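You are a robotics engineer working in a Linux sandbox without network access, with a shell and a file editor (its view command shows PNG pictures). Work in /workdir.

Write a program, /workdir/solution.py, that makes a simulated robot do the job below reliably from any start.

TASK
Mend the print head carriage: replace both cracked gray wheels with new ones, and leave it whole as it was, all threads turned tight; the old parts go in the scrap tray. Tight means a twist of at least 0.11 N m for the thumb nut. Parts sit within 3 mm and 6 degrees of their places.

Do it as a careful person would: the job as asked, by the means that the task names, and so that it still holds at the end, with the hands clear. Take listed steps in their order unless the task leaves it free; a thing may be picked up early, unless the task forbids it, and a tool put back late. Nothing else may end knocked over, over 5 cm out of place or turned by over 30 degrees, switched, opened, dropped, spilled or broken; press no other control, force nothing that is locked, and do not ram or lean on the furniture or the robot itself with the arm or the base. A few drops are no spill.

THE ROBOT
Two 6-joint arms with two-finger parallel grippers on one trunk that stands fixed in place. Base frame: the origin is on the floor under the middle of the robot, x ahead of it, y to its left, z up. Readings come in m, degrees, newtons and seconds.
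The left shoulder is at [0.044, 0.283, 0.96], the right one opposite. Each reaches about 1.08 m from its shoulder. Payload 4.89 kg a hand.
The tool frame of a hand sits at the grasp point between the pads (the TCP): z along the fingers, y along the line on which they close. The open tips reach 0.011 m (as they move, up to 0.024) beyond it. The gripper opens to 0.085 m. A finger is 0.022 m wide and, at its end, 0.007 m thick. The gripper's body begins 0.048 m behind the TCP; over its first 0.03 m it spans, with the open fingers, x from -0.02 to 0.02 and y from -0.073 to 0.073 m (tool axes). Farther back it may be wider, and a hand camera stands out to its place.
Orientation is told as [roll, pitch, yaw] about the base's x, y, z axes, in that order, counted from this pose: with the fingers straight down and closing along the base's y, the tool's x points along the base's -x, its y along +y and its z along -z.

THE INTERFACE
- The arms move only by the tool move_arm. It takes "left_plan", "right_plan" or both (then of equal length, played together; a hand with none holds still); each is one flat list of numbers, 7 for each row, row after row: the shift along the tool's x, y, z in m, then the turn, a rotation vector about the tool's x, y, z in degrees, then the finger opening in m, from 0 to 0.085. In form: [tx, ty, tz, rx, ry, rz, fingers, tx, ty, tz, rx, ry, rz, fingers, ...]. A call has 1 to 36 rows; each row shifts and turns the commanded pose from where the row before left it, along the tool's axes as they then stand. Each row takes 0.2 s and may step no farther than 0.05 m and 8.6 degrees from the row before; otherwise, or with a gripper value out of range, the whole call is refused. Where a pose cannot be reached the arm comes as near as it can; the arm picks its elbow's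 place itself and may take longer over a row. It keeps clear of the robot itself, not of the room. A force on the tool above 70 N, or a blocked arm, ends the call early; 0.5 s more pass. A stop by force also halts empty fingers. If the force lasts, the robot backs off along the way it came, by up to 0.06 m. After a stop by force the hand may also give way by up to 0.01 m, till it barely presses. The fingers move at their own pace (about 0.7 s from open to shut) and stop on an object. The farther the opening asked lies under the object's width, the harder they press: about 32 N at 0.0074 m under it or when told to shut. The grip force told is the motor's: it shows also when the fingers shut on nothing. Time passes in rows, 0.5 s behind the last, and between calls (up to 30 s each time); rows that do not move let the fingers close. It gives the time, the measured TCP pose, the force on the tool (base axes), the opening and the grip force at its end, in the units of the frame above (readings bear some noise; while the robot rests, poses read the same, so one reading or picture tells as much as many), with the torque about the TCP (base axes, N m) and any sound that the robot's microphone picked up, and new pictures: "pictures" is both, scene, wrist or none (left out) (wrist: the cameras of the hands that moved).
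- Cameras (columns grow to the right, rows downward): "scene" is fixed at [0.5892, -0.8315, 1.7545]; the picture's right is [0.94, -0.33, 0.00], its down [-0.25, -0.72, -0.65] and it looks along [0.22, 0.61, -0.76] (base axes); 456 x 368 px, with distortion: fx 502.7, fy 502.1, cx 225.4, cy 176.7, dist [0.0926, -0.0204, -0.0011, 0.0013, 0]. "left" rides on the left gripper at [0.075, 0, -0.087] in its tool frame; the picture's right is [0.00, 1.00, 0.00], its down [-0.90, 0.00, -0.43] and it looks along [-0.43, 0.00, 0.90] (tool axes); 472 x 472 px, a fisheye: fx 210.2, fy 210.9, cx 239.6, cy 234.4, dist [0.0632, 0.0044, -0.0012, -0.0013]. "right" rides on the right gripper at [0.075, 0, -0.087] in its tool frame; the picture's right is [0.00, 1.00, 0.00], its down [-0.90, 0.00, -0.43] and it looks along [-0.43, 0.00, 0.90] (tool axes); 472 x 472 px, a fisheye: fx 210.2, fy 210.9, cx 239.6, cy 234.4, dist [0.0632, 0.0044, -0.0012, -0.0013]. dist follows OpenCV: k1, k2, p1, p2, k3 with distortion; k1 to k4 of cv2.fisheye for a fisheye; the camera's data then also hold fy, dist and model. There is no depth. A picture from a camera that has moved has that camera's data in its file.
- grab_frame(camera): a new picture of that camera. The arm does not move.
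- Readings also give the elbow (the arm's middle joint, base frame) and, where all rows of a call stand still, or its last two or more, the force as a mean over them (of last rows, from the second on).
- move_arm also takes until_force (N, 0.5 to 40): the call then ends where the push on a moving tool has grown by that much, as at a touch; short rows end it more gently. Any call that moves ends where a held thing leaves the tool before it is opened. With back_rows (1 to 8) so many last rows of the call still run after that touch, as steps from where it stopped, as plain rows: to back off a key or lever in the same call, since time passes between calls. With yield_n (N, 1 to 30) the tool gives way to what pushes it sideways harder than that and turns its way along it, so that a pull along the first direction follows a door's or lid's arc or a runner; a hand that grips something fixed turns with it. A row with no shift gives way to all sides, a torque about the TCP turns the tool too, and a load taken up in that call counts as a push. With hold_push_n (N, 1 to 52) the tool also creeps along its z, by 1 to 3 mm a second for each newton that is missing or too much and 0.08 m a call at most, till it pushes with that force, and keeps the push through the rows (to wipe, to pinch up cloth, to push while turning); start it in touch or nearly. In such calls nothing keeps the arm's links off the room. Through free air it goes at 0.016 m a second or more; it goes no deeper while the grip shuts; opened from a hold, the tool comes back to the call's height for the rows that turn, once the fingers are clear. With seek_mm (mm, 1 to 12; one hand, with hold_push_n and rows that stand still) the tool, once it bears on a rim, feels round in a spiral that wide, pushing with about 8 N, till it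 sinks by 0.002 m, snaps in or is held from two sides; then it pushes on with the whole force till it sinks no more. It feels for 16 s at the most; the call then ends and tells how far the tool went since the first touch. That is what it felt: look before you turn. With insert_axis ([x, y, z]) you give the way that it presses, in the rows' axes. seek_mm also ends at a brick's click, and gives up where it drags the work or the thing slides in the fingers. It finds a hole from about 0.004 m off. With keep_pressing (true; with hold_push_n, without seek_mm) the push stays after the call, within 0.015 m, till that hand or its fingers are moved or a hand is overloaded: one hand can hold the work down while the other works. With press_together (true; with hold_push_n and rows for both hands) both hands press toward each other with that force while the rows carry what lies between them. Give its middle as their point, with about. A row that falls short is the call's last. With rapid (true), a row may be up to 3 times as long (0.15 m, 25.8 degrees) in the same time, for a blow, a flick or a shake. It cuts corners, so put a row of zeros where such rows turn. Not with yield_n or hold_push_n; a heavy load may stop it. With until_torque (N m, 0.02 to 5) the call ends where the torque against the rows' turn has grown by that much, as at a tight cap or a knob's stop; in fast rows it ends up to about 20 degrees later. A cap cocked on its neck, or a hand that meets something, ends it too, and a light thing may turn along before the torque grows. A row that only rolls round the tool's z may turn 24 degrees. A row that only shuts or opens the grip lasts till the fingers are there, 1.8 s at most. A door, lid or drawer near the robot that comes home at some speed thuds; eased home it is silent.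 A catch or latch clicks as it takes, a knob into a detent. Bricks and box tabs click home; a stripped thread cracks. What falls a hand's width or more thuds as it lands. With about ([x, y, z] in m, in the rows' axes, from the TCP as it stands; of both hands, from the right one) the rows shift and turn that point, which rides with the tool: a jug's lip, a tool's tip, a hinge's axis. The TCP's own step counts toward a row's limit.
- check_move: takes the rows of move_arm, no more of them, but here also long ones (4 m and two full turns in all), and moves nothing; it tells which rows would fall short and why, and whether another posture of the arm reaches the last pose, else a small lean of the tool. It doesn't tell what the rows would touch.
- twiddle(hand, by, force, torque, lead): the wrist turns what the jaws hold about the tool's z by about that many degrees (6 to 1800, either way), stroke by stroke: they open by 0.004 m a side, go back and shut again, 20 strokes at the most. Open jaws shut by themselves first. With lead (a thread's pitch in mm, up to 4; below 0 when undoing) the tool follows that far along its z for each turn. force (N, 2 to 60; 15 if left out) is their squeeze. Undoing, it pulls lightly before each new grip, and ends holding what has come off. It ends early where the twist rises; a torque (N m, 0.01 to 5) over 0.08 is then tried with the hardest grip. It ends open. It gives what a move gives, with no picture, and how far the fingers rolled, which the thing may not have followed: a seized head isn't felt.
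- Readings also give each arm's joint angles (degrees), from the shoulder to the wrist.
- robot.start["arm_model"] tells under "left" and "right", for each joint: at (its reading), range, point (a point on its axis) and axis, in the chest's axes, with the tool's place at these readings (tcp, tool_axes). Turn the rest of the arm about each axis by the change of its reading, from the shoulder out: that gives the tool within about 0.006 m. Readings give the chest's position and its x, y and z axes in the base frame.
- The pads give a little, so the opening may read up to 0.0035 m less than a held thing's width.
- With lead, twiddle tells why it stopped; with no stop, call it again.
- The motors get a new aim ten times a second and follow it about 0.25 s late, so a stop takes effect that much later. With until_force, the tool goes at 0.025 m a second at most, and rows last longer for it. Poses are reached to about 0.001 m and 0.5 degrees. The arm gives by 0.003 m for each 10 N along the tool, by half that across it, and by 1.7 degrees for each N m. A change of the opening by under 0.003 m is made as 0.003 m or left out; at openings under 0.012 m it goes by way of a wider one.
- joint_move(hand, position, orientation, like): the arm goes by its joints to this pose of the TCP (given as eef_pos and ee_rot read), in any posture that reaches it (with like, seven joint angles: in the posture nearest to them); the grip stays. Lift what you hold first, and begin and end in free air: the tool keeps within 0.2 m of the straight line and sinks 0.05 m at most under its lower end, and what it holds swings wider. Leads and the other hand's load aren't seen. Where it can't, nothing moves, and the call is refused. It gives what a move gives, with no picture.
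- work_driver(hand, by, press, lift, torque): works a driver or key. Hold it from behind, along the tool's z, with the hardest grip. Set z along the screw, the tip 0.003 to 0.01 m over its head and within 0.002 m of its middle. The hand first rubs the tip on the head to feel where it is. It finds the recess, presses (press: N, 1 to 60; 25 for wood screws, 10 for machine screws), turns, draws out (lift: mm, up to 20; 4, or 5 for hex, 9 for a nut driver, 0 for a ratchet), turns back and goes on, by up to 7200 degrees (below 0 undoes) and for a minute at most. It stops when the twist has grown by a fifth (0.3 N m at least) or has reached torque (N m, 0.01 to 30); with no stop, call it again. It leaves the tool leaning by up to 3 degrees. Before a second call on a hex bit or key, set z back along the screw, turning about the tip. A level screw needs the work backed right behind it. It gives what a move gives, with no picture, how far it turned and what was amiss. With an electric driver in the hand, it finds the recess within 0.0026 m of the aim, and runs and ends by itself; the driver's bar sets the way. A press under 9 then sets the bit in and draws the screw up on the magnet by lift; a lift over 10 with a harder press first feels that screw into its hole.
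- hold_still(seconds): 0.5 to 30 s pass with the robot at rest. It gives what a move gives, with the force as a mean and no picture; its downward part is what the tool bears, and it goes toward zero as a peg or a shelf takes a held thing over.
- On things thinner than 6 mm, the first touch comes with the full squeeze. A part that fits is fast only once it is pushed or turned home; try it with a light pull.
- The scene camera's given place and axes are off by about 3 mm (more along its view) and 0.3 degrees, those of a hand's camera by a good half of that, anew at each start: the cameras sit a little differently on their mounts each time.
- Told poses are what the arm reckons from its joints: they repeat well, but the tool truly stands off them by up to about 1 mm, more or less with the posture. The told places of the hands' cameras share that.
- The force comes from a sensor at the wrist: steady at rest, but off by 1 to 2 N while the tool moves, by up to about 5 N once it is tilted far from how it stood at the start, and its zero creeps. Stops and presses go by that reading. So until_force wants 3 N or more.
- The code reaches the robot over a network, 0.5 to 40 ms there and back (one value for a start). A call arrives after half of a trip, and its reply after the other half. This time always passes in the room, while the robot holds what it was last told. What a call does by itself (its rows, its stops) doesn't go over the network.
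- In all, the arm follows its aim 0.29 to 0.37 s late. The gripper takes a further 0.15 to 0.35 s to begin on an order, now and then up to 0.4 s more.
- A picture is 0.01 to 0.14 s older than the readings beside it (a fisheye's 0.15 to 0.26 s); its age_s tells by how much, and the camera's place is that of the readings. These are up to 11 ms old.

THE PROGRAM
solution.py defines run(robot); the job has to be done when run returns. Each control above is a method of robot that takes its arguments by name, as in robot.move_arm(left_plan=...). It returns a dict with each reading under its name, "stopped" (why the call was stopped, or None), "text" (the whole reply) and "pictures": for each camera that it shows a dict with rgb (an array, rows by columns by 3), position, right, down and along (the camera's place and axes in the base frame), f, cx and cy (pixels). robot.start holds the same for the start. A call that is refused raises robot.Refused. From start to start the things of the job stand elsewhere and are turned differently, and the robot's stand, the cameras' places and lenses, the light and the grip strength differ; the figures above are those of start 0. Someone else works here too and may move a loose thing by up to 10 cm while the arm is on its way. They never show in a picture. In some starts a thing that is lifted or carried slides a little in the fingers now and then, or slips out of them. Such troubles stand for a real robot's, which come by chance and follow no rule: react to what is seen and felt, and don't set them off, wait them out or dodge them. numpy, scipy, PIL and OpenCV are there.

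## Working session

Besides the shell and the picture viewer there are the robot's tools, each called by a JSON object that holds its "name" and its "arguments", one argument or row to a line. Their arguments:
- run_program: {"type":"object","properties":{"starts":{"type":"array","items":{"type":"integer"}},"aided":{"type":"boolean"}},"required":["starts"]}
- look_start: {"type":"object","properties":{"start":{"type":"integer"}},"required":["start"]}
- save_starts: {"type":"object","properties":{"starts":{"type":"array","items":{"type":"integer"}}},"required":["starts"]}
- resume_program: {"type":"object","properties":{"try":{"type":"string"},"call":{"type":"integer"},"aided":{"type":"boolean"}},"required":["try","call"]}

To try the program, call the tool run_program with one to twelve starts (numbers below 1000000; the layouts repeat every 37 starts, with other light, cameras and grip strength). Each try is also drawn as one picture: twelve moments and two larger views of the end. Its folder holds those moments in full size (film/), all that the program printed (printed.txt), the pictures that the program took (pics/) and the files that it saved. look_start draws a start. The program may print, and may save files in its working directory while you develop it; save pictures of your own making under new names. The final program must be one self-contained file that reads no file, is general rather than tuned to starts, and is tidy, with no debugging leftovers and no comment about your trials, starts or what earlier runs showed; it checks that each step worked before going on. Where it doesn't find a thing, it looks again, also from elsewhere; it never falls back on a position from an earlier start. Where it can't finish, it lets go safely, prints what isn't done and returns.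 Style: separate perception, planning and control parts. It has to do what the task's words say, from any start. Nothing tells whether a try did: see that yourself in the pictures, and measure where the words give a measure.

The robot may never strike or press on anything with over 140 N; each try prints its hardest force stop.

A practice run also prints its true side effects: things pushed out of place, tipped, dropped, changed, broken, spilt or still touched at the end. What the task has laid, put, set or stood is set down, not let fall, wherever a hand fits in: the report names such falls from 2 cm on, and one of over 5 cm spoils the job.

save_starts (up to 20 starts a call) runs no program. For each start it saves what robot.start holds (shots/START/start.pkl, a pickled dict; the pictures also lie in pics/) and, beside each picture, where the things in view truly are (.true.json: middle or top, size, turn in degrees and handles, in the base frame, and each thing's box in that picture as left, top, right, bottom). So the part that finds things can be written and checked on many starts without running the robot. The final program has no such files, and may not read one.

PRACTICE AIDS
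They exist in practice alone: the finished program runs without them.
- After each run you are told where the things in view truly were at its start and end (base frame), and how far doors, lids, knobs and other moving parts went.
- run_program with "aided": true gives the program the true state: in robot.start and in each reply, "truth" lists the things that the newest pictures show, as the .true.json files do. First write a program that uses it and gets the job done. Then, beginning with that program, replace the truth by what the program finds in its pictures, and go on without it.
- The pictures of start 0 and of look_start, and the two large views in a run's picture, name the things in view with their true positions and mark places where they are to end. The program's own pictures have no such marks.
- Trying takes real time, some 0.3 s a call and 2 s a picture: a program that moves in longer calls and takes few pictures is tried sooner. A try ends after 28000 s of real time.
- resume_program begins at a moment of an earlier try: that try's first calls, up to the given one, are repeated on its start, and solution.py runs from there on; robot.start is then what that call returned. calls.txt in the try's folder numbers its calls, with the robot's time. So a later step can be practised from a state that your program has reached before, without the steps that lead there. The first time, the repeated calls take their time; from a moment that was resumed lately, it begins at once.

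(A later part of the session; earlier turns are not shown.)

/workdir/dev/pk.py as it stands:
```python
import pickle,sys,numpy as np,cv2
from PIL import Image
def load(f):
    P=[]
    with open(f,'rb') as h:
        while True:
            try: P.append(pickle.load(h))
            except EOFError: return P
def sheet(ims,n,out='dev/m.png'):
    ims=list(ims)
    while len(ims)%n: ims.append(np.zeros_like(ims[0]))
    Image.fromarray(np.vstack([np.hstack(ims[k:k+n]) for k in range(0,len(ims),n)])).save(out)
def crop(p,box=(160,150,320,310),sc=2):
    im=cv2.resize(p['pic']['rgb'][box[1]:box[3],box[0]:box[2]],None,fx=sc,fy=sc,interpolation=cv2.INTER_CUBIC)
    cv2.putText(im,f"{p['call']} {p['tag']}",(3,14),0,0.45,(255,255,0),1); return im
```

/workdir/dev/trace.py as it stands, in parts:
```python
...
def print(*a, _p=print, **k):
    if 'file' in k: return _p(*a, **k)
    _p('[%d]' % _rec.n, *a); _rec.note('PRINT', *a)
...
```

{"name": "run_program", "arguments": {
  "starts": [74,75,76,77,78,79,80,81,82,83,84,85]
}}

```text
start 74: the program ran to its end; ended at 1357 s after 810 calls; force stops 0; side effects: none; picture: runs/031_start74/film.png
truly, at the start (base frame, m): print head carriage middle [0.835, -0.085, 0.769], turned -93.0 degrees; roller wheel middle [0.754, 0.113, 0.745], turned -133.0 degrees; roller wheel middle [0.866, 0.218, 0.745], turned 111.0 degrees; roller wheel middle [0.815, -0.084, 0.764], turned -93.0 degrees; front plate middle [0.835, -0.085, 0.79], turned -93.0 degrees; thumb nut middle [0.857, -0.058, 0.79], turned -93.0 degrees; thumb nut middle [0.854, -0.114, 0.79], turned -93.0 degrees; thumb nut middle [0.815, -0.084, 0.79], turned -93.0 degrees; cracked gray wheel middle [0.857, -0.058, 0.764], turned -93.0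 degrees; cracked gray wheel middle [0.854, -0.114, 0.764], turned -93.0 degrees; scrap tray inside top [0.84, -0.24, 0.744], turned -90.0 degrees; scrap tray middle [0.84, -0.24, 0.751], turned -90.0 degrees
truly, at the end (base frame, m): print head carriage middle [0.834, -0.084, 0.769], turned -93.0 degrees; roller wheel middle [0.852, -0.113, 0.764], turned 76.0 degrees; roller wheel middle [0.855, -0.057, 0.764], turned 116.0 degrees; aluminum spacer middle [0.852, -0.113, 0.775], turned -145.0 degrees; brass spacer middle [0.813, -0.083, 0.754], turned -93.0 degrees; roller wheel middle [0.813, -0.083, 0.764], turned -93.0 degrees; aluminum spacer middle [0.813, -0.083, 0.775], turned -93.0 degrees; front plate middle [0.833, -0.084, 0.79], turned -93.0 degrees; thumb nut middle [0.855, -0.058, 0.79], turned -57.0 degrees; thumb nut middle [0.852, -0.113, 0.79], turned -76.0 degrees; thumb nut middle [0.813, -0.083, 0.79], turned -143.0 degrees; cracked gray wheel middle [0.829, -0.24, 0.749], turned -161.0 degrees; cracked gray wheel middle [0.855, -0.24, 0.749], turned -12.0 degrees; scrap tray inside top [0.84, -0.24, 0.744], turned -90.0 degrees
The carriage is mended.

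start 75: the program ran to its end; ended at 1553 s after 881 calls; force stops 0; side effects: none; picture: runs/031_start75/film.png
truly, at the start (base frame, m): print head carriage middle [0.775, 0.24, 0.769], turned -67.0 degrees; roller wheel middle [0.64, 0.278, 0.745], turned -27.0 degrees; brass spacer middle [0.804, 0.222, 0.754], turned -67.0 degrees; roller wheel middle [0.824, 0.379, 0.745], turned 76.0 degrees; aluminum spacer middle [0.804, 0.222, 0.775], turned -67.0 degrees; brass spacer middle [0.756, 0.232, 0.754], turned -67.0 degrees; roller wheel middle [0.756, 0.232, 0.764], turned -67.0 degrees; aluminum spacer middle [0.756, 0.232, 0.775], turned -67.0 degrees; front plate middle [0.775, 0.24, 0.79], turned -67.0 degrees; thumb nut middle [0.782, 0.273, 0.79], turned -67.0 degrees; thumb nut middle [0.804, 0.222, 0.79], turned -67.0 degrees; thumb nut middle [0.756, 0.232, 0.79], turned -67.0 degrees; cracked gray wheel middle [0.782, 0.273, 0.764], turned -67.0 degrees; cracked gray wheel middle [0.804, 0.222, 0.764], turned -67.0 degrees; scrap tray inside top [0.79, -0.04, 0.744], turned -90.0 degrees; scrap tray middle [0.79, -0.04, 0.751], turned -90.0 degrees
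truly, at the end (base frame, m): print head carriage middle [0.774, 0.24, 0.769], turned -67.0 degrees; roller wheel middle [0.781, 0.273, 0.764], turned -156.0 degrees; brass spacer middle [0.803, 0.222, 0.754], turned -67.0 degrees; roller wheel middle [0.803, 0.222, 0.764], turned -28.0 degrees; aluminum spacer middle [0.804, 0.222, 0.775], turned -119.0 degrees; brass spacer middle [0.755, 0.231, 0.754], turned -67.0 degrees; roller wheel middle [0.755, 0.231, 0.764], turned -67.0 degrees; aluminum spacer middle [0.755, 0.232, 0.775], turned -67.0 degrees; front plate middle [0.774, 0.239, 0.79], turned -67.0 degrees; thumb nut middle [0.782, 0.273, 0.79], turned -124.0 degrees; thumb nut middle [0.804, 0.222, 0.79], turned -8.0 degrees; thumb nut middle [0.755, 0.232, 0.79], turned -156.0 degrees; cracked gray wheel middle [0.778, -0.034, 0.749], turned -8.0 degrees; cracked gray wheel middle [0.805, -0.046, 0.749], turned -38.0 degrees; scrap tray inside top [0.79, -0.04, 0.744], turned -90.0 degrees
Trying again: the thumb nut slipped out of the fingers
Trying again: the thumb nut takes the carriage with it
The carriage is mended.

start 76: the program ran to its end; ended at 1409 s after 856 calls; force stops 0; side effects: none; picture: runs/031_start76/film.png
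truly, at the start (base frame, m): print head carriage middle [0.745, 0.284, 0.769], turned -96.0 degrees; roller wheel middle [0.882, 0.077, 0.745], turned 11.0 degrees; roller wheel middle [0.904, 0.236, 0.745], turned 20.0 degrees; roller wheel middle [0.724, 0.287, 0.764], turned -96.0 degrees; front plate middle [0.744, 0.284, 0.79], turned -96.0 degrees; thumb nut middle [0.767, 0.31, 0.79], turned -96.0 degrees; thumb nut middle [0.761, 0.254, 0.79], turned -96.0 degrees; thumb nut middle [0.724, 0.287, 0.79], turned -96.0 degrees; cracked gray wheel middle [0.767, 0.31, 0.764], turned -96.0 degrees; cracked gray wheel middle [0.761, 0.254, 0.764], turned -96.0 degrees; scrap tray inside top [0.769, 0.095, 0.744], turned 44.0 degrees; scrap tray middle [0.769, 0.095, 0.751], turned 44.0 degrees
truly, at the end (base frame, m): print head carriage middle [0.744, 0.284, 0.769], turned -96.0 degrees; roller wheel middle [0.761, 0.253, 0.764], turned -99.0 degrees; roller wheel middle [0.767, 0.309, 0.764], turned 48.0 degrees; roller wheel middle [0.723, 0.286, 0.764], turned -96.0 degrees; front plate middle [0.743, 0.284, 0.79], turned -96.0 degrees; thumb nut middle [0.767, 0.309, 0.791], turned -51.0 degrees; thumb nut middle [0.761, 0.254, 0.79], turned -79.0 degrees; thumb nut middle [0.723, 0.286, 0.79], turned 55.0 degrees; cracked gray wheel middle [0.758, 0.097, 0.749], turned -178.0 degrees; cracked gray wheel middle [0.784, 0.09, 0.749], turned -31.0 degrees; scrap tray inside top [0.769, 0.095, 0.744], turned 44.0 degrees
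The carriage is mended.

start 77: the program ran to its end; ended at 1319 s after 725 calls; force stops 0; side effects: none; picture: runs/031_start77/film.png
truly, at the start (base frame, m): print head carriage middle [0.66, 0.13, 0.769], turned -61.0 degrees; roller wheel middle [0.81, 0.269, 0.745], turned 52.0 degrees; brass spacer middle [0.691, 0.115, 0.754], turned -61.0 degrees; roller wheel middle [0.633, 0.395, 0.745], turned -95.0 degrees; aluminum spacer middle [0.691, 0.115, 0.775], turned -61.0 degrees; brass spacer middle [0.642, 0.12, 0.754], turned -61.0 degrees; roller wheel middle [0.642, 0.12, 0.764], turned -61.0 degrees; aluminum spacer middle [0.642, 0.12, 0.775], turned -61.0 degrees; front plate middle [0.66, 0.13, 0.79], turned -61.0 degrees; thumb nut middle [0.664, 0.164, 0.79], turned -61.0 degrees; thumb nut middle [0.691, 0.115, 0.79], turned -61.0 degrees; thumb nut middle [0.642, 0.12, 0.79], turned -61.0 degrees; cracked gray wheel middle [0.664, 0.164, 0.764], turned -61.0 degrees; cracked gray wheel middle [0.691, 0.115, 0.764], turned -61.0 degrees; scrap tray inside top [0.79, -0.14, 0.744], turned -90.0 degrees; scrap tray middle [0.79, -0.14, 0.751], turned -90.0 degrees
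truly, at the end (base frame, m): print head carriage middle [0.66, 0.129, 0.769], turned -61.0 degrees; roller wheel middle [0.664, 0.164, 0.764], turned -68.0 degrees; brass spacer middle [0.69, 0.115, 0.754], turned -61.0 degrees; roller wheel middle [0.69, 0.115, 0.764], turned 164.0 degrees; aluminum spacer middle [0.69, 0.115, 0.775], turned -112.0 degrees; brass spacer middle [0.642, 0.12, 0.754], turned -61.0 degrees; roller wheel middle [0.642, 0.12, 0.764], turned -61.0 degrees; aluminum spacer middle [0.642, 0.12, 0.775], turned -62.0 degrees; front plate middle [0.659, 0.129, 0.79], turned -61.0 degrees; thumb nut middle [0.664, 0.164, 0.79], turned 165.0 degrees; thumb nut middle [0.691, 0.115, 0.79], turned 45.0 degrees; thumb nut middle [0.642, 0.119, 0.79], turned -45.0 degrees; cracked gray wheel middle [0.781, -0.134, 0.749], turned -178.0 degrees; cracked gray wheel middle [0.806, -0.146, 0.749], turned 150.0 degrees; scrap tray inside top [0.79, -0.14, 0.744], turned -90.0 degrees
The carriage is mended.

start 78: the program ran to its end; ended at 1293 s after 726 calls; force stops 0; side effects: none; picture: runs/031_start78/film.png
truly, at the start (base frame, m): print head carriage middle [0.899, 0.201, 0.769], turned -97.0 degrees; roller wheel middle [0.762, 0.275, 0.745], turned 50.0 degrees; roller wheel middle [0.82, 0.294, 0.745], turned -155.0 degrees; roller wheel middle [0.878, 0.204, 0.764], turned -97.0 degrees; front plate middle [0.898, 0.201, 0.79], turned -97.0 degrees; thumb nut middle [0.922, 0.227, 0.79], turned -97.0 degrees; thumb nut middle [0.915, 0.171, 0.79], turned -97.0 degrees; thumb nut middle [0.878, 0.204, 0.79], turned -97.0 degrees; cracked gray wheel middle [0.922, 0.227, 0.764], turned -97.0 degrees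; scrap tray inside top [0.755, 0.168, 0.744], turned 114.0 degrees; scrap tray middle [0.755, 0.168, 0.751], turned 114.0 degrees
truly, at the end (base frame, m): print head carriage middle [0.896, 0.201, 0.769], turned -98.0 degrees; roller wheel middle [0.92, 0.226, 0.764], turned 73.0 degrees; roller wheel middle [0.912, 0.17, 0.764], turned 80.0 degrees; roller wheel middle [0.876, 0.203, 0.764], turned -97.0 degrees; front plate middle [0.896, 0.201, 0.79], turned -97.0 degrees; thumb nut middle [0.92, 0.226, 0.791], turned -82.0 degrees; thumb nut middle [0.912, 0.17, 0.791], turned -147.0 degrees; thumb nut middle [0.876, 0.203, 0.791], turned -147.0 degrees; cracked gray wheel middle [0.743, 0.171, 0.749], turned -173.0 degrees; cracked gray wheel middle [0.771, 0.166, 0.749], turned -25.0 degrees; scrap tray inside top [0.755, 0.168, 0.744], turned 114.0 degrees
The carriage is mended.

start 79: the program ran to its end; ended at 1460 s after 939 calls; force stops 0; side effects: none; picture: runs/031_start79/film.png
truly, at the start (base frame, m): print head carriage middle [0.787, 0.125, 0.769], turned -155.0 degrees; roller wheel middle [0.885, 0.511, 0.745], turned -176.0 degrees; roller wheel middle [0.753, 0.412, 0.745], turned -168.0 degrees; roller wheel middle [0.779, 0.143, 0.764], turned -155.0 degrees; front plate middle [0.787, 0.125, 0.79], turned -155.0 degrees; thumb nut middle [0.821, 0.118, 0.79], turned -155.0 degrees; thumb nut middle [0.77, 0.095, 0.79], turned -155.0 degrees; thumb nut middle [0.779, 0.143, 0.79], turned -155.0 degrees; cracked gray wheel middle [0.821, 0.118, 0.764], turned -155.0 degrees; cracked gray wheel middle [0.77, 0.095, 0.764], turned -155.0 degrees; scrap tray inside top [0.84, -0.04, 0.744], turned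 -90.0 degrees; scrap tray middle [0.84, -0.04, 0.751], turned -90.0 degrees
truly, at the end (base frame, m): print head carriage middle [0.787, 0.125, 0.769], turned -155.0 degrees; roller wheel middle [0.821, 0.119, 0.764], turned 132.0 degrees; roller wheel middle [0.77, 0.095, 0.764], turned 176.0 degrees; front plate middle [0.787, 0.125, 0.79], turned -156.0 degrees; thumb nut middle [0.821, 0.119, 0.791], turned 129.0 degrees; thumb nut middle [0.77, 0.095, 0.791], turned -37.0 degrees; thumb nut middle [0.779, 0.144, 0.79], turned -21.0 degrees; cracked gray wheel middle [0.829, -0.035, 0.749], turned 174.0 degrees; cracked gray wheel middle [0.854, -0.044, 0.749], turned -52.0 degrees; scrap tray inside top [0.84, -0.04, 0.744], turned -90.0 degrees
The carriage is mended.

start 80: the program ran to its end; ended at 1441 s after 810 calls; force stops 0; side effects: none; picture: runs/031_start80/film.png
truly, at the start (base frame, m): print head carriage middle [0.825, 0.055, 0.769], turned -112.0 degrees; roller wheel middle [0.918, 0.336, 0.745], turned 149.0 degrees; roller wheel middle [0.89, 0.214, 0.745], turned -19.0 degrees; roller wheel middle [0.806, 0.062, 0.764], turned -112.0 degrees; front plate middle [0.824, 0.055, 0.79], turned -112.0 degrees; thumb nut middle [0.854, 0.073, 0.79], turned -112.0 degrees; thumb nut middle [0.833, 0.021, 0.79], turned -112.0 degrees; thumb nut middle [0.806, 0.062, 0.79], turned -112.0 degrees; cracked gray wheel middle [0.854, 0.073, 0.764], turned -112.0 degrees; scrap tray inside top [0.94, -0.14, 0.744], turned -90.0 degrees
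truly, at the end (base frame, m): print head carriage middle [0.824, 0.055, 0.769], turned -112.0 degrees; roller wheel middle [0.853, 0.074, 0.764], turned 152.0 degrees; brass spacer middle [0.832, 0.022, 0.754], turned -111.0 degrees; roller wheel middle [0.832, 0.022, 0.764], turned -154.0 degrees; front plate middle [0.824, 0.056, 0.79], turned -112.0 degrees; thumb nut middle [0.853, 0.074, 0.791], turned -178.0 degrees; thumb nut middle [0.832, 0.022, 0.79], turned 147.0 degrees; thumb nut middle [0.805, 0.063, 0.791], turned -141.0 degrees; cracked gray wheel middle [0.933, -0.14, 0.749], turned 0.0 degrees; cracked gray wheel middle [0.958, -0.137, 0.749], turned 146.0 degrees; scrap tray inside top [0.94, -0.14, 0.744], turned -90.0 degrees
The carriage is mended.

start 81: the program ran to its end; ended at 1293 s after 734 calls; force stops 0; side effects: none; picture: runs/031_start81/film.png
truly, at the start (base frame, m): print head carriage middle [0.684, 0.253, 0.769], turned -87.0 degrees; roller wheel middle [0.77, 0.351, 0.745], turned -134.0 degrees; roller wheel middle [0.8, 0.451, 0.745], turned -150.0 degrees; roller wheel middle [0.664, 0.252, 0.764], turned -87.0 degrees; front plate middle [0.684, 0.253, 0.79], turned -87.0 degrees; thumb nut middle [0.703, 0.282, 0.79], turned -87.0 degrees; thumb nut middle [0.706, 0.226, 0.79], turned -87.0 degrees; thumb nut middle [0.664, 0.252, 0.79], turned -87.0 degrees; cracked gray wheel middle [0.703, 0.282, 0.764], turned -87.0 degrees; cracked gray wheel middle [0.706, 0.226, 0.764], turned -87.0 degrees; scrap tray inside top [0.79, -0.04, 0.744], turned -90.0 degrees; scrap tray middle [0.79, -0.04, 0.751], turned -90.0 degrees
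truly, at the end (base frame, m): print head carriage middle [0.684, 0.253, 0.769], turned -87.0 degrees; roller wheel middle [0.702, 0.282, 0.764], turned -107.0 degrees; roller wheel middle [0.705, 0.225, 0.764], turned 81.0 degrees; roller wheel middle [0.663, 0.252, 0.764], turned -87.0 degrees; front plate middle [0.684, 0.252, 0.79], turned -87.0 degrees; thumb nut middle [0.702, 0.282, 0.791], turned -47.0 degrees; thumb nut middle [0.705, 0.226, 0.79], turned -130.0 degrees; thumb nut middle [0.663, 0.252, 0.79], turned -21.0 degrees; cracked gray wheel middle [0.78, -0.034, 0.749], turned 173.0 degrees; cracked gray wheel middle [0.806, -0.046, 0.749], turned -39.0 degrees; scrap tray inside top [0.79, -0.04, 0.744], turned -90.0 degrees
The carriage is mended.

start 82: the program ran to its end; ended at 1402 s after 863 calls; force stops 0; side effects: none; picture: runs/031_start82/film.png
truly, at the start (base frame, m): print head carriage middle [0.763, 0.114, 0.769], turned -86.0 degrees; roller wheel middle [0.785, 0.284, 0.745], turned -74.0 degrees; roller wheel middle [0.832, 0.321, 0.745], turned 123.0 degrees; roller wheel middle [0.742, 0.112, 0.764], turned -86.0 degrees; front plate middle [0.762, 0.113, 0.79], turned -86.0 degrees; thumb nut middle [0.781, 0.143, 0.79], turned -86.0 degrees; thumb nut middle [0.784, 0.087, 0.79], turned -86.0 degrees; thumb nut middle [0.742, 0.112, 0.79], turned -86.0 degrees; cracked gray wheel middle [0.781, 0.143, 0.764], turned -86.0 degrees; cracked gray wheel middle [0.784, 0.087, 0.764], turned -86.0 degrees; scrap tray inside top [0.922, 0.063, 0.744], turned -1.0 degrees; scrap tray middle [0.922, 0.063, 0.751], turned -1.0 degrees
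truly, at the end (base frame, m): print head carriage middle [0.762, 0.113, 0.769], turned -87.0 degrees; roller wheel middle [0.781, 0.142, 0.764], turned 136.0 degrees; roller wheel middle [0.784, 0.086, 0.764], turned 4.0 degrees; roller wheel middle [0.742, 0.112, 0.764], turned -86.0 degrees; front plate middle [0.762, 0.113, 0.79], turned -86.0 degrees; thumb nut middle [0.781, 0.142, 0.79], turned 151.0 degrees; thumb nut middle [0.784, 0.086, 0.79], turned 95.0 degrees; thumb nut middle [0.742, 0.112, 0.79], turned -110.0 degrees; cracked gray wheel middle [0.91, 0.064, 0.749], turned -163.0 degrees; cracked gray wheel middle [0.937, 0.057, 0.749], turned 165.0 degrees; scrap tray inside top [0.922, 0.062, 0.744], turned -1.0 degrees
Trying again: the fingers missed the new wheel
The carriage is mended.

start 83: the program ran to its end; ended at 1296 s after 790 calls; force stops 0; side effects: none; picture: runs/031_start83/film.png
truly, at the start (base frame, m): print head carriage middle [0.786, 0.245, 0.769], turned -44.0 degrees; brass spacer middle [0.78, 0.279, 0.754], turned -44.0 degrees; roller wheel middle [0.695, 0.081, 0.745], turned -169.0 degrees; aluminum spacer middle [0.78, 0.279, 0.775], turned -44.0 degrees; roller wheel middle [0.773, 0.378, 0.745], turned -26.0 degrees; brass spacer middle [0.772, 0.23, 0.754], turned -44.0 degrees; roller wheel middle [0.772, 0.23, 0.764], turned -44.0 degrees; aluminum spacer middle [0.772, 0.23, 0.775], turned -44.0 degrees; front plate middle [0.786, 0.245, 0.79], turned -44.0 degrees; thumb nut middle [0.78, 0.279, 0.79], turned -44.0 degrees; thumb nut middle [0.82, 0.24, 0.79], turned -44.0 degrees; thumb nut middle [0.772, 0.23, 0.79], turned -44.0 degrees; cracked gray wheel middle [0.78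, 0.279, 0.764], turned -44.0 degrees; cracked gray wheel middle [0.82, 0.24, 0.764], turned -44.0 degrees; scrap tray inside top [0.79, -0.09, 0.744], turned -90.0 degrees; scrap tray middle [0.79, -0.09, 0.751], turned -90.0 degrees
truly, at the end (base frame, m): print head carriage middle [0.786, 0.244, 0.769], turned -44.0 degrees; brass spacer middle [0.78, 0.278, 0.754], turned -45.0 degrees; roller wheel middle [0.78, 0.278, 0.764], turned 105.0 degrees; aluminum spacer middle [0.78, 0.278, 0.775], turned 52.0 degrees; roller wheel middle [0.82, 0.239, 0.764], turned -104.0 degrees; brass spacer middle [0.771, 0.23, 0.754], turned -46.0 degrees; roller wheel middle [0.772, 0.23, 0.764], turned -46.0 degrees; aluminum spacer middle [0.771, 0.23, 0.775], turned -50.0 degrees; front plate middle [0.786, 0.244, 0.79], turned -44.0 degrees; thumb nut middle [0.78, 0.278, 0.79], turned 60.0 degrees; thumb nut middle [0.82, 0.239, 0.79], turned 85.0 degrees; thumb nut middle [0.772, 0.229, 0.79], turned -124.0 degrees; cracked gray wheel middle [0.781, -0.087, 0.749], turned -11.0 degrees; cracked gray wheel middle [0.803, -0.101, 0.749], turned 153.0 degrees; scrap tray inside top [0.79, -0.09, 0.744], turned -90.0 degrees
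Trying again: the spacer slipped out of the fingers
The carriage is mended.

start 84: the program ran to its end; ended at 1527 s after 845 calls; force stops 0; side effects: none; picture: runs/031_start84/film.png
truly, at the start (base frame, m): print head carriage middle [0.823, 0.07, 0.769], turned -69.0 degrees; roller wheel middle [0.976, 0.252, 0.745], turned 88.0 degrees; roller wheel middle [0.872, 0.211, 0.745], turned 157.0 degrees; aluminum spacer middle [0.851, 0.051, 0.775], turned -69.0 degrees; brass spacer middle [0.804, 0.063, 0.754], turned -69.0 degrees; roller wheel middle [0.804, 0.063, 0.764], turned -69.0 degrees; aluminum spacer middle [0.804, 0.063, 0.775], turned -69.0 degrees; front plate middle [0.823, 0.07, 0.79], turned -69.0 degrees; thumb nut middle [0.831, 0.104, 0.79], turned -69.0 degrees; thumb nut middle [0.851, 0.051, 0.79], turned -69.0 degrees; thumb nut middle [0.804, 0.063, 0.79], turned -69.0 degrees; cracked gray wheel middle [0.831, 0.104, 0.764], turned -69.0 degrees; cracked gray wheel middle [0.851, 0.051, 0.764], turned -69.0 degrees; scrap tray inside top [0.89, -0.19, 0.744], turned -90.0 degrees; scrap tray middle [0.89, -0.19, 0.751], turned -90.0 degrees
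truly, at the end (base frame, m): print head carriage middle [0.823, 0.07, 0.769], turned -69.0 degrees; roller wheel middle [0.832, 0.103, 0.764], turned -40.0 degrees; brass spacer middle [0.852, 0.051, 0.754], turned -69.0 degrees; roller wheel middle [0.852, 0.051, 0.764], turned 65.0 degrees; aluminum spacer middle [0.852, 0.051, 0.775], turned -121.0 degrees; roller wheel middle [0.804, 0.063, 0.764], turned -68.0 degrees; aluminum spacer middle [0.804, 0.063, 0.775], turned -69.0 degrees; front plate middle [0.823, 0.07, 0.79], turned -69.0 degrees; thumb nut middle [0.832, 0.103, 0.79], turned -154.0 degrees; thumb nut middle [0.852, 0.051, 0.791], turned -116.0 degrees; thumb nut middle [0.804, 0.063, 0.791], turned 22.0 degrees; cracked gray wheel middle [0.878, -0.19, 0.749], turned -22.0 degrees; cracked gray wheel middle [0.906, -0.188, 0.749], turned -54.0 degrees; scrap tray inside top [0.89, -0.19, 0.744], turned -90.0 degrees
The carriage is mended.

start 85: the program ran to its end; ended at 1252 s after 728 calls; force stops 0; side effects: none; picture: runs/031_start85/film.png
truly, at the start (base frame, m): print head carriage middle [0.711, -0.089, 0.769], turned -162.0 degrees; brass spacer middle [0.744, -0.099, 0.754], turned -162.0 degrees; roller wheel middle [0.766, 0.161, 0.745], turned -126.0 degrees; brass spacer middle [0.691, -0.117, 0.754], turned -162.0 degrees; roller wheel middle [0.869, 0.051, 0.745], turned -24.0 degrees; aluminum spacer middle [0.691, -0.117, 0.775], turned -162.0 degrees; brass spacer middle [0.705, -0.07, 0.754], turned -162.0 degrees; roller wheel middle [0.705, -0.07, 0.764], turned -162.0 degrees; aluminum spacer middle [0.705, -0.07, 0.775], turned -162.0 degrees; front plate middle [0.711, -0.089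, 0.79], turned -162.0 degrees; thumb nut middle [0.744, -0.099, 0.79], turned -162.0 degrees; thumb nut middle [0.691, -0.117, 0.79], turned -162.0 degrees; thumb nut middle [0.705, -0.07, 0.79], turned -162.0 degrees; cracked gray wheel middle [0.744, -0.099, 0.764], turned -162.0 degrees; cracked gray wheel middle [0.691, -0.117, 0.764], turned -162.0 degrees; scrap tray inside top [0.79, -0.24, 0.744], turned -90.0 degrees
truly, at the end (base frame, m): print head carriage middle [0.711, -0.09, 0.769], turned -162.0 degrees; brass spacer middle [0.744, -0.1, 0.754], turned -162.0 degrees; roller wheel middle [0.744, -0.1, 0.764], turned 161.0 degrees; aluminum spacer middle [0.744, -0.1, 0.775], turned 160.0 degrees; brass spacer middle [0.691, -0.118, 0.754], turned -162.0 degrees; roller wheel middle [0.691, -0.118, 0.764], turned -58.0 degrees; aluminum spacer middle [0.691, -0.118, 0.775], turned 146.0 degrees; brass spacer middle [0.704, -0.07, 0.754], turned -161.0 degrees; roller wheel middle [0.704, -0.07, 0.764], turned -161.0 degrees; aluminum spacer middle [0.704, -0.07, 0.775], turned -163.0 degrees; front plate middle [0.711, -0.089, 0.79], turned -162.0 degrees; thumb nut middle [0.744, -0.1, 0.79], turned -58.0 degrees; thumb nut middle [0.691, -0.117, 0.79], turned -138.0 degrees; thumb nut middle [0.705, -0.07, 0.79], turned -60.0 degrees; cracked gray wheel middle [0.779, -0.241, 0.749], turned -160.0 degrees; cracked gray wheel middle [0.804, -0.24, 0.749], turned 167.0 degrees
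The carriage is mended.
```

```bash
cd /workdir; f=$(ls shots/*/pics/*scene.true.json 2>/dev/null | head -1); echo $f; python - <<'EOF'
import json,glob
fs=sorted(glob.glob('/workdir/shots/*/**/*.true.json',recursive=True))[:1]+glob.glob('/workdir/start0/pics/*true*')
for f in fs[:1]:
    d=json.load(open(f)); d=d if isinstance(d,list) else d.get('things',d)
    for t in d:
        if any(k in t['name'] for k in ('nut','plate','carriage')): print({k:v for k,v in t.items() if k!='box'})
EOF
cat dev/wb.py | head -30; ls runs/031_start78
```

```text
shots/0/pics/000_scene.true.json
{'name': 'print head carriage', 'centre': [0.835, -0.085, 0.769], 'size': [0.1, 0.086, 0.058], 'yaw': -93.0, 'tilt': 0, 'foot_top_z': [0.74, 0.798]}
{'name': 'front plate', 'centre': [0.835, -0.085, 0.79], 'size': [0.073, 0.058, 0.019], 'yaw': -93.0, 'tilt': 0, 'foot_top_z': [0.781, 0.8]}
{'name': 'thumb nut', 'centre': [0.857, -0.058, 0.79], 'size': [0.026, 0.026, 0.012], 'yaw': -93.0, 'tilt': 0, 'foot_top_z': [0.784, 0.796]}
{'name': 'thumb nut', 'centre': [0.854, -0.114, 0.79], 'size': [0.026, 0.026, 0.012], 'yaw': -93.0, 'tilt': 0, 'foot_top_z': [0.784, 0.796]}
{'name': 'thumb nut', 'centre': [0.815, -0.084, 0.79], 'size': [0.026, 0.026, 0.012], 'yaw': -93.0, 'tilt': 0, 'foot_top_z': [0.784, 0.796]}
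import re,glob,sys,numpy as np
for d in sorted(sum([glob.glob('runs/%s_*'%p) for p in sys.argv[1:]],[])):
    try: L=open(d+'/trace.txt').read().split('\n')
    except: continue
    print(d); Ts=[]; cur=None; pend=None
    for l in L:
        m=re.match(r'(\d+) t\d+ r\d+ (\w) (\S*) xy (\S+) (\S+) z(\S+) rot (\S+) (\S+) (\S+) j7 (\S+) F (\S+) (\S+) (\S+) T (\S+) (\S+) (\S+) w(\S+) g(\S+) (.*)',l)
        if m:
            Ts.append(float(m[16]))
            if 'wrench.grip_on_stud.grip' in m[3]:
                xy=np.array([float(m[4]),float(m[5])])*1e3
                cur=dict(z=float(m[6]),zero=np.mean(Ts[-6:]),T=[],g=m[18],call=m[1],kind='tight' if 'tighten' in m[3] else 'loose',r=np.linalg.norm(xy-np.array([60,420 if m[2]=='l' else -420])),st='')
            elif cur and m[3].endswith('wrench'):
                cur['T'].append((float(m[16])-cur['zero'])*(1 if cur['kind']=='tight' else -1)); cur['dz']=float(m[6])-cur['z']; cur['st']+=m[19].strip()[:40]
        if '# wrench' in l and cur:
            if pend: print(pend)
            pend='  %4s %s r%.0f g%s z%.1f dz%.1f [%s] %s %s'%(cur['call'],cur['kind'],cur['r'],cur['g'],cur['z'],cur['dz'],' '.join('%.0f'%(100*t) for t in cur['T']),l.split()[-1][0],cur['st']); cur=None
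        if '# fit_base' in l and pend: print(pend,l.split('moved')[1]); pend=None
    if pend: print(pend)
calls.txt
film
film.png
pics
printed.txt
solution.py
```

View /workdir/runs/031_start78/film.png

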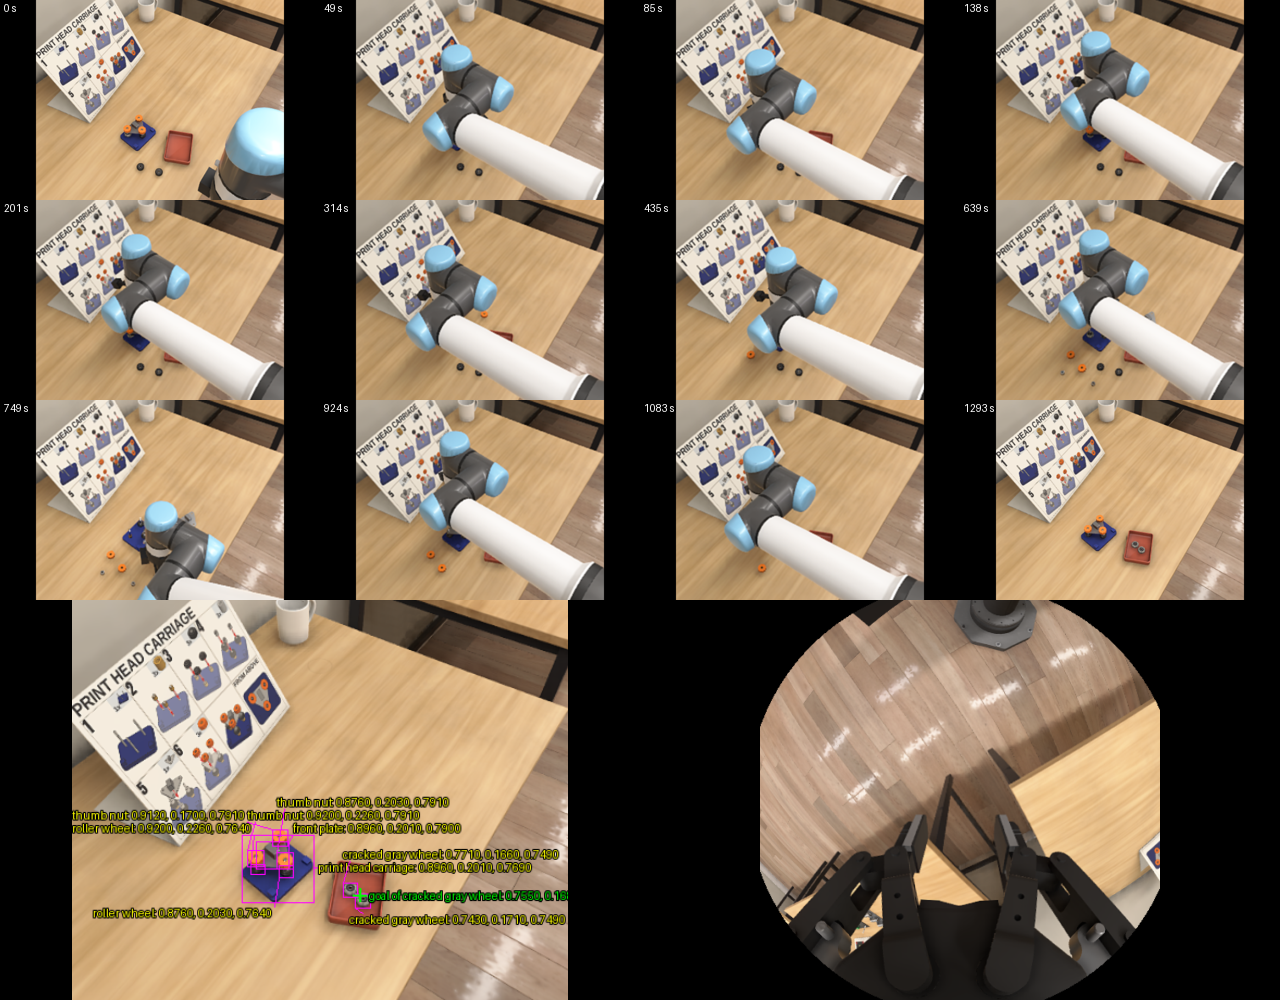

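```bash
cd /workdir; ls runs/029_start43 runs/025_start60; python dev/wb.py 029 | cut -c1-170; for r in 029_start43 029_start64 029_start2; do echo $r; grep -E "screw_on.spin |gauge.touch_nut.touch" runs/$r/trace.txt | awk '{printf "%s:%s ", $1, $9} END{print ""}' | sed 's/z//g' | fold -w 200; done
```

```text
runs/025_start60:
calls.txt
film.png
printed.txt
solution.py
trace.txt

runs/029_start43:
calls.txt
film
film.png
pics
pics.pks
printed.txt
solution.py
trace.txt
runs/029_start11
runs/029_start18
runs/029_start2
   833 tight r727 g31 z50.5 dz-1.1 [1 12 5 14 11 19 20] T   [1.7 0.8] -1.7
   857 tight r730 g32 z50.8 dz-0.2 [-2 15 16 20] T   [1.2 0.1] -0.8
   875 tight r688 g33 z50.6 dz-0.1 [1 14 19 16] T   [ 0.9 -0. ] -0.6
runs/029_start43
   790 tight r875 g35 z50.3 dz-0.3 [1 2 3 3 4 2 1 2 5 8 10 14 17] F   [ 1.  -0.5] 0.1
   819 tight r877 g36 z50.4 dz-0.5 [0 16 18 20] T   [ 2.2 -0.3] -1.2
   840 tight r879 g36 z50.4 dz0.0 [1 16 18 18] T   [1.4 0.2] -0.9
   861 tight r839 g37 z50.2 dz0.1 [2 19 20 30] T   [ 0.3 -1.9] -5.0
runs/029_start64
   898 tight r881 g26 z50.6 dz-1.5 [-0 20 17 13] T   [0.5 0.9] -0.8
   913 tight r830 g24 z50.9 dz-0.5 [1 16 20 19] T   [ 0.7 -1.1] -0.9
   934 tight r872 g23 z50.7 dz-0.7 [2 14 16 20] T   [0.5 0.2] -0.6
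runs/029_start9
029_start43
81:56.2 659:60.2 660:63.3 661:59.4 662:62.6 663:58.8 664:62.2 665:58.1 666:61.1 667:57.5 668:60.8 669:56.9 670:60.1 671:56.0 672:65.0 707:60.3 708:63.3 709:59.9 710:62.8 711:59.0 712:62.1 713:58.6 714
:62.0 715:57.8 716:60.9 717:57.4 718:60.8 719:56.9 720:59.7 721:56.5 722:59.5 723:56.2 724:64.0 762:60.0 763:63.4 764:59.5 765:62.5 766:58.5 767:62.3 768:57.9 769:60.7 770:57.1 771:60.9 772:56.4 773:5
9.3 774:55.8 775:63.9 
029_start64
93:56.4 738:60.0 739:63.4 740:59.2 741:62.3 742:58.6 743:61.4 744:57.8 745:61.9 746:57.1 747:59.9 748:56.3 749:59.9 750:55.9 751:64.1 791:60.0 792:63.1 793:59.5 794:63.1 795:58.7 796:61.8 797:58.2 798
:61.3 799:57.8 800:60.7 801:57.1 802:60.7 803:56.3 804:59.7 805:55.9 806:62.8 852:60.0 853:63.1 854:59.3 855:62.6 856:58.8 857:61.8 858:58.0 859:61.1 860:57.4 861:60.9 862:56.6 863:59.8 864:56.0 865:6
4.1 
029_start2
60:56.1 708:60.0 709:63.1 710:59.4 711:62.5 712:58.6 713:62.4 714:58.1 715:60.9 716:57.2 717:60.7 718:56.6 719:60.0 720:56.0 721:63.9 756:60.2 757:63.5 758:59.6 759:62.3 760:58.7 761:62.4 762:57.9 763
:61.1 764:57.3 765:60.5 766:56.5 767:59.9 768:56.1 769:64.2 811:59.9 812:63.1 813:59.5 814:62.7 815:58.7 816:62.3 817:58.0 818:60.9 819:57.4 820:60.6 821:56.5 822:60.0 823:56.1 824:64.1 
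```

```bash
cd /workdir; cat > dev/h5.py <<'EOF'
import sys; sys.path.insert(0,'dev')
from pk import *
for run,lo in (('029_start43',640),('029_start64',720),('029_start2',690)):
    P=load(f'runs/{run}/pics.pks'); print(run)
    for p in P:
        if (p['call']>lo or 30<p['call']<175) and 'sight' in p['tag']:
            car=[t for t in p['truth'] if t['name']=='print head carriage']
            if not car: continue
            c=car[0]; ns=[t for t in p['truth'] if t['name']=='thumb nut' and t['centre'][2]>0.78]
            ns.sort(key=lambda t:np.arctan2(t['centre'][1]-c['centre'][1],t['centre'][0]-c['centre'][0]))
            print(' ',p['call'],p['tag'].split('.sight')[0][:30].ljust(30),' | '.join('z%.0f %.0f-%.0f y%4.0f t%s'%(t['centre'][2]*1e3-740,t['foot_top_z'][0]*1e3-740,t['foot_top_z'][1]*1e3-740,(t['yaw']-c['yaw']+180)%360-180,t['tilt']) for t in ns))
EOF
python dev/h5.py
```

```text
029_start43
  41 gauge.grip_on_stud             z50 44-56 y   0 t0 | z50 44-56 y   0 t0 | z50 44-56 y   0 t0
  56 gauge.grip_on_stud             z50 44-56 y   0 t0 | z50 44-56 y   0 t0 | z50 44-56 y   0 t0
  71 gauge.touch_nut                z50 44-56 y   0 t0 | z50 44-56 y   0 t0 | z50 44-56 y   0 t0
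  85 remove.take.unscrew.g.loosen.t z50 44-56 y   0 t0 | z50 44-56 y   0 t0 | z50 44-56 y   0 t0
  98 remove.take.unscrew.spin.touch z51 45-57 y  47 t0 | z50 44-56 y   0 t0 | z50 44-56 y   0 t0
  128 remove.take.grip_on_stud       z55 49-61 y -58 t0 | z50 44-56 y   0 t0 | z50 44-56 y   0 t0
  646 screw_on.spin.touch_nut        z55 49-61 y -79 t0
  686 screw_on.fit                   z51 45-57 y -22 t0 | z78 72-84 y -90 t0
  700 screw_on.spin.touch_nut        z51 45-57 y -23 t0 | z55 49-61 y -94 t0
  738 screw_on.fit                   z51 45-57 y -23 t0 | z51 45-57 y -80 t0 | z79 73-86 y-112 t2
  749 screw_on.spin.touch_nut        z51 45-57 y -22 t0 | z51 45-57 y -79 t0 | z55 49-61 y  69 t0
  779 tighten.g.wrench.grip_on_stud  z51 45-57 y -23 t0 | z51 45-57 y -79 t0 | z51 45-57 y  74 t0
  808 tighten.g.wrench.grip_on_stud  z51 45-57 y -70 t0 | z51 45-57 y -79 t0 | z51 45-57 y  74 t0
  829 tighten.g.wrench.grip_on_stud  z51 45-57 y -77 t0 | z51 45-57 y -80 t0 | z51 45-57 y  74 t0
  850 tighten.g.wrench.grip_on_stud  z51 45-57 y -77 t0 | z51 45-57 y -90 t0 | z51 45-57 y  74 t0
  871 put_back                       z51 45-57 y -77 t0 | z51 45-57 y -90 t0 | z50 44-56 y  67 t0
  873 put_back.slide.grip_on_stud    z51 45-57 y -77 t0 | z51 45-57 y -90 t0 | z50 44-56 y  67 t0
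  889 put_back.slide                 z51 45-57 y -77 t0 | z51 45-57 y -90 t0 | z50 44-56 y  67 t0
029_start64
  39 bring_within_reach.slide       z50 44-56 y   0 t0 | z50 44-56 y   0 t0 | z50 44-56 y   0 t0
  41 gauge.grip_on_stud             z50 44-56 y   0 t0 | z50 44-56 y   0 t0 | z50 44-56 y   0 t0
  56 gauge.grip_on_stud             z50 44-56 y   0 t0 | z50 44-56 y   0 t0 | z50 44-56 y   0 t0
  68 gauge.grip_on_stud             z50 44-56 y   0 t0 | z50 44-56 y   0 t0 | z50 44-56 y   0 t0
  83 gauge.touch_nut                z50 44-56 y   0 t0 | z50 44-56 y   0 t0 | z50 44-56 y   0 t0
  97 remove.take.unscrew.g.loosen.t z50 44-56 y   0 t0 | z50 44-56 y   0 t0 | z50 44-56 y   0 t0
  110 remove.take.unscrew.spin.touch z50 44-56 y   0 t0 | z51 45-57 y  48 t0 | z50 44-56 y   0 t0
  140 remove.take.grip_on_stud       z50 44-56 y   0 t0 | z55 49-61 y   7 t0 | z50 44-56 y   0 t0
  162 remove.take.unscrew.g.loosen.t z50 44-56 y   0 t0 | z50 44-56 y   0 t0
  725 screw_on.spin.touch_nut        z55 49-61 y -56 t0
  764 screw_on.fit                   z51 45-57 y -51 t0 | z79 73-85 y 155 t0
  778 screw_on.spin.touch_nut        z51 45-57 y -51 t0 | z55 49-61 y -18 t0
  824 screw_on.fit                   z79 73-85 y  29 t0 | z51 45-57 y -52 t0 | z51 45-57 y  -8 t0
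  839 screw_on.spin.touch_nut        z55 49-61 y  27 t0 | z51 45-57 y -52 t0 | z51 45-57 y  -8 t0
  869 bring_within_reach.slide.grip_ z51 45-57 y  38 t0 | z51 45-57 y -51 t0 | z51 45-57 y  -7 t0
  885 bring_within_reach.slide       z51 45-57 y  38 t0 | z51 45-57 y -52 t0 | z51 45-57 y  -8 t0
  887 tighten.g.wrench.grip_on_stud  z51 45-57 y  38 t0 | z51 45-57 y -52 t0 | z51 45-57 y  -8 t0
  908 tighten.g.wrench.grip_on_stud  z51 45-57 y  38 t0 | z50 44-56 y -55 t0 | z51 45-57 y  -7 t0
  923 tighten.g.wrench.grip_on_stud  z51 45-57 y  38 t0 | z50 44-56 y -55 t0 | z50 44-56 y -17 t0
  944 put_back                       z51 45-57 y  30 t0 | z50 44-56 y -54 t0 | z50 44-56 y -16 t0
  946 put_back.slide.grip_on_stud    z51 45-57 y  30 t0 | z50 44-56 y -54 t0 | z50 44-56 y -16 t0
  962 put_back.slide                 z51 45-57 y  30 t0 | z50 44-56 y -54 t0 | z50 44-56 y -16 t0
029_start2
  38 gauge.grip_on_stud             z50 44-56 y   0 t0 | z50 44-56 y   0 t0 | z50 44-56 y   0 t0
  47 gauge.grip_on_stud             z50 44-56 y   0 t0 | z50 44-56 y   0 t0 | z50 44-56 y   0 t0
  56 gauge.touch_nut                z50 44-56 y   0 t0 | z50 44-56 y   0 t0 | z50 44-56 y   0 t0
  64 remove.take.unscrew.g.loosen.t z50 44-56 y   0 t0 | z50 44-56 y   0 t0 | z50 44-56 y   0 t0
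  77 remove.take.unscrew.spin.touch z51 45-57 y  48 t0 | z50 44-56 y   0 t0 | z50 44-56 y   0 t0
  107 remove.take.grip_on_stud       z55 49-61 y  79 t0 | z50 44-56 y   0 t0 | z50 44-56 y   0 t0
  129 remove.take.unscrew.g.loosen.t z50 44-56 y   0 t0 | z50 44-56 y   0 t0
  142 remove.take.unscrew.spin.touch z51 45-57 y  48 t0 | z50 44-56 y   0 t0
  172 remove.take.grip_on_stud       z55 49-61 y  55 t0 | z50 44-56 y   0 t0
  701 screw_on.spin.touch_nut        z55 49-61 y  33 t0
  734 screw_on.fit                   z51 45-57 y  48 t0 | z79 73-86 y  -2 t1
  749 screw_on.spin.touch_nut        z51 45-57 y  48 t0 | z55 49-61 y  -6 t0
  784 screw_on.fit                   z51 45-57 y  48 t0 | z51 45-57 y   6 t0 | z80 74-87 y -75 t0
  798 screw_on.spin.touch_nut        z51 45-57 y  48 t0 | z51 45-57 y   7 t0 | z55 49-61 y 106 t0
  828 tighten.g.wrench.grip_on_stud  z51 45-57 y  48 t0 | z51 45-57 y   6 t0 | z51 45-57 y 117 t0
  846 tighten.g.wrench.grip_on_stud  z50 44-56 y  32 t0 | z51 45-57 y   7 t0 | z51 45-57 y 117 t0
  867 tighten.g.wrench.grip_on_stud  z50 44-56 y  32 t0 | z50 44-56 y  -4 t0 | z51 45-57 y 117 t0
  885 put_back                       z50 44-56 y  32 t0 | z50 44-56 y  -4 t0 | z50 44-56 y 106 t0
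  887 put_back.slide.grip_on_stud    z50 44-56 y  32 t0 | z50 44-56 y  -4 t0 | z50 44-56 y 106 t0
  900 put_back.slide                 z50 44-56 y  33 t0 | z50 44-56 y  -4 t0 | z50 44-56 y 106 t0
```

```bash
cd /workdir; ls; cmp solution.py dev/solution_v5.py && echo same; wc -l solution.py; grep -n "truth\|open(\|pickle\|imwrite\|np.save" solution.py | head
```

```text
build.sh
dev
mk.sh
pics
runs
shots
solution.py
src
start0
same
1778 solution.py
```

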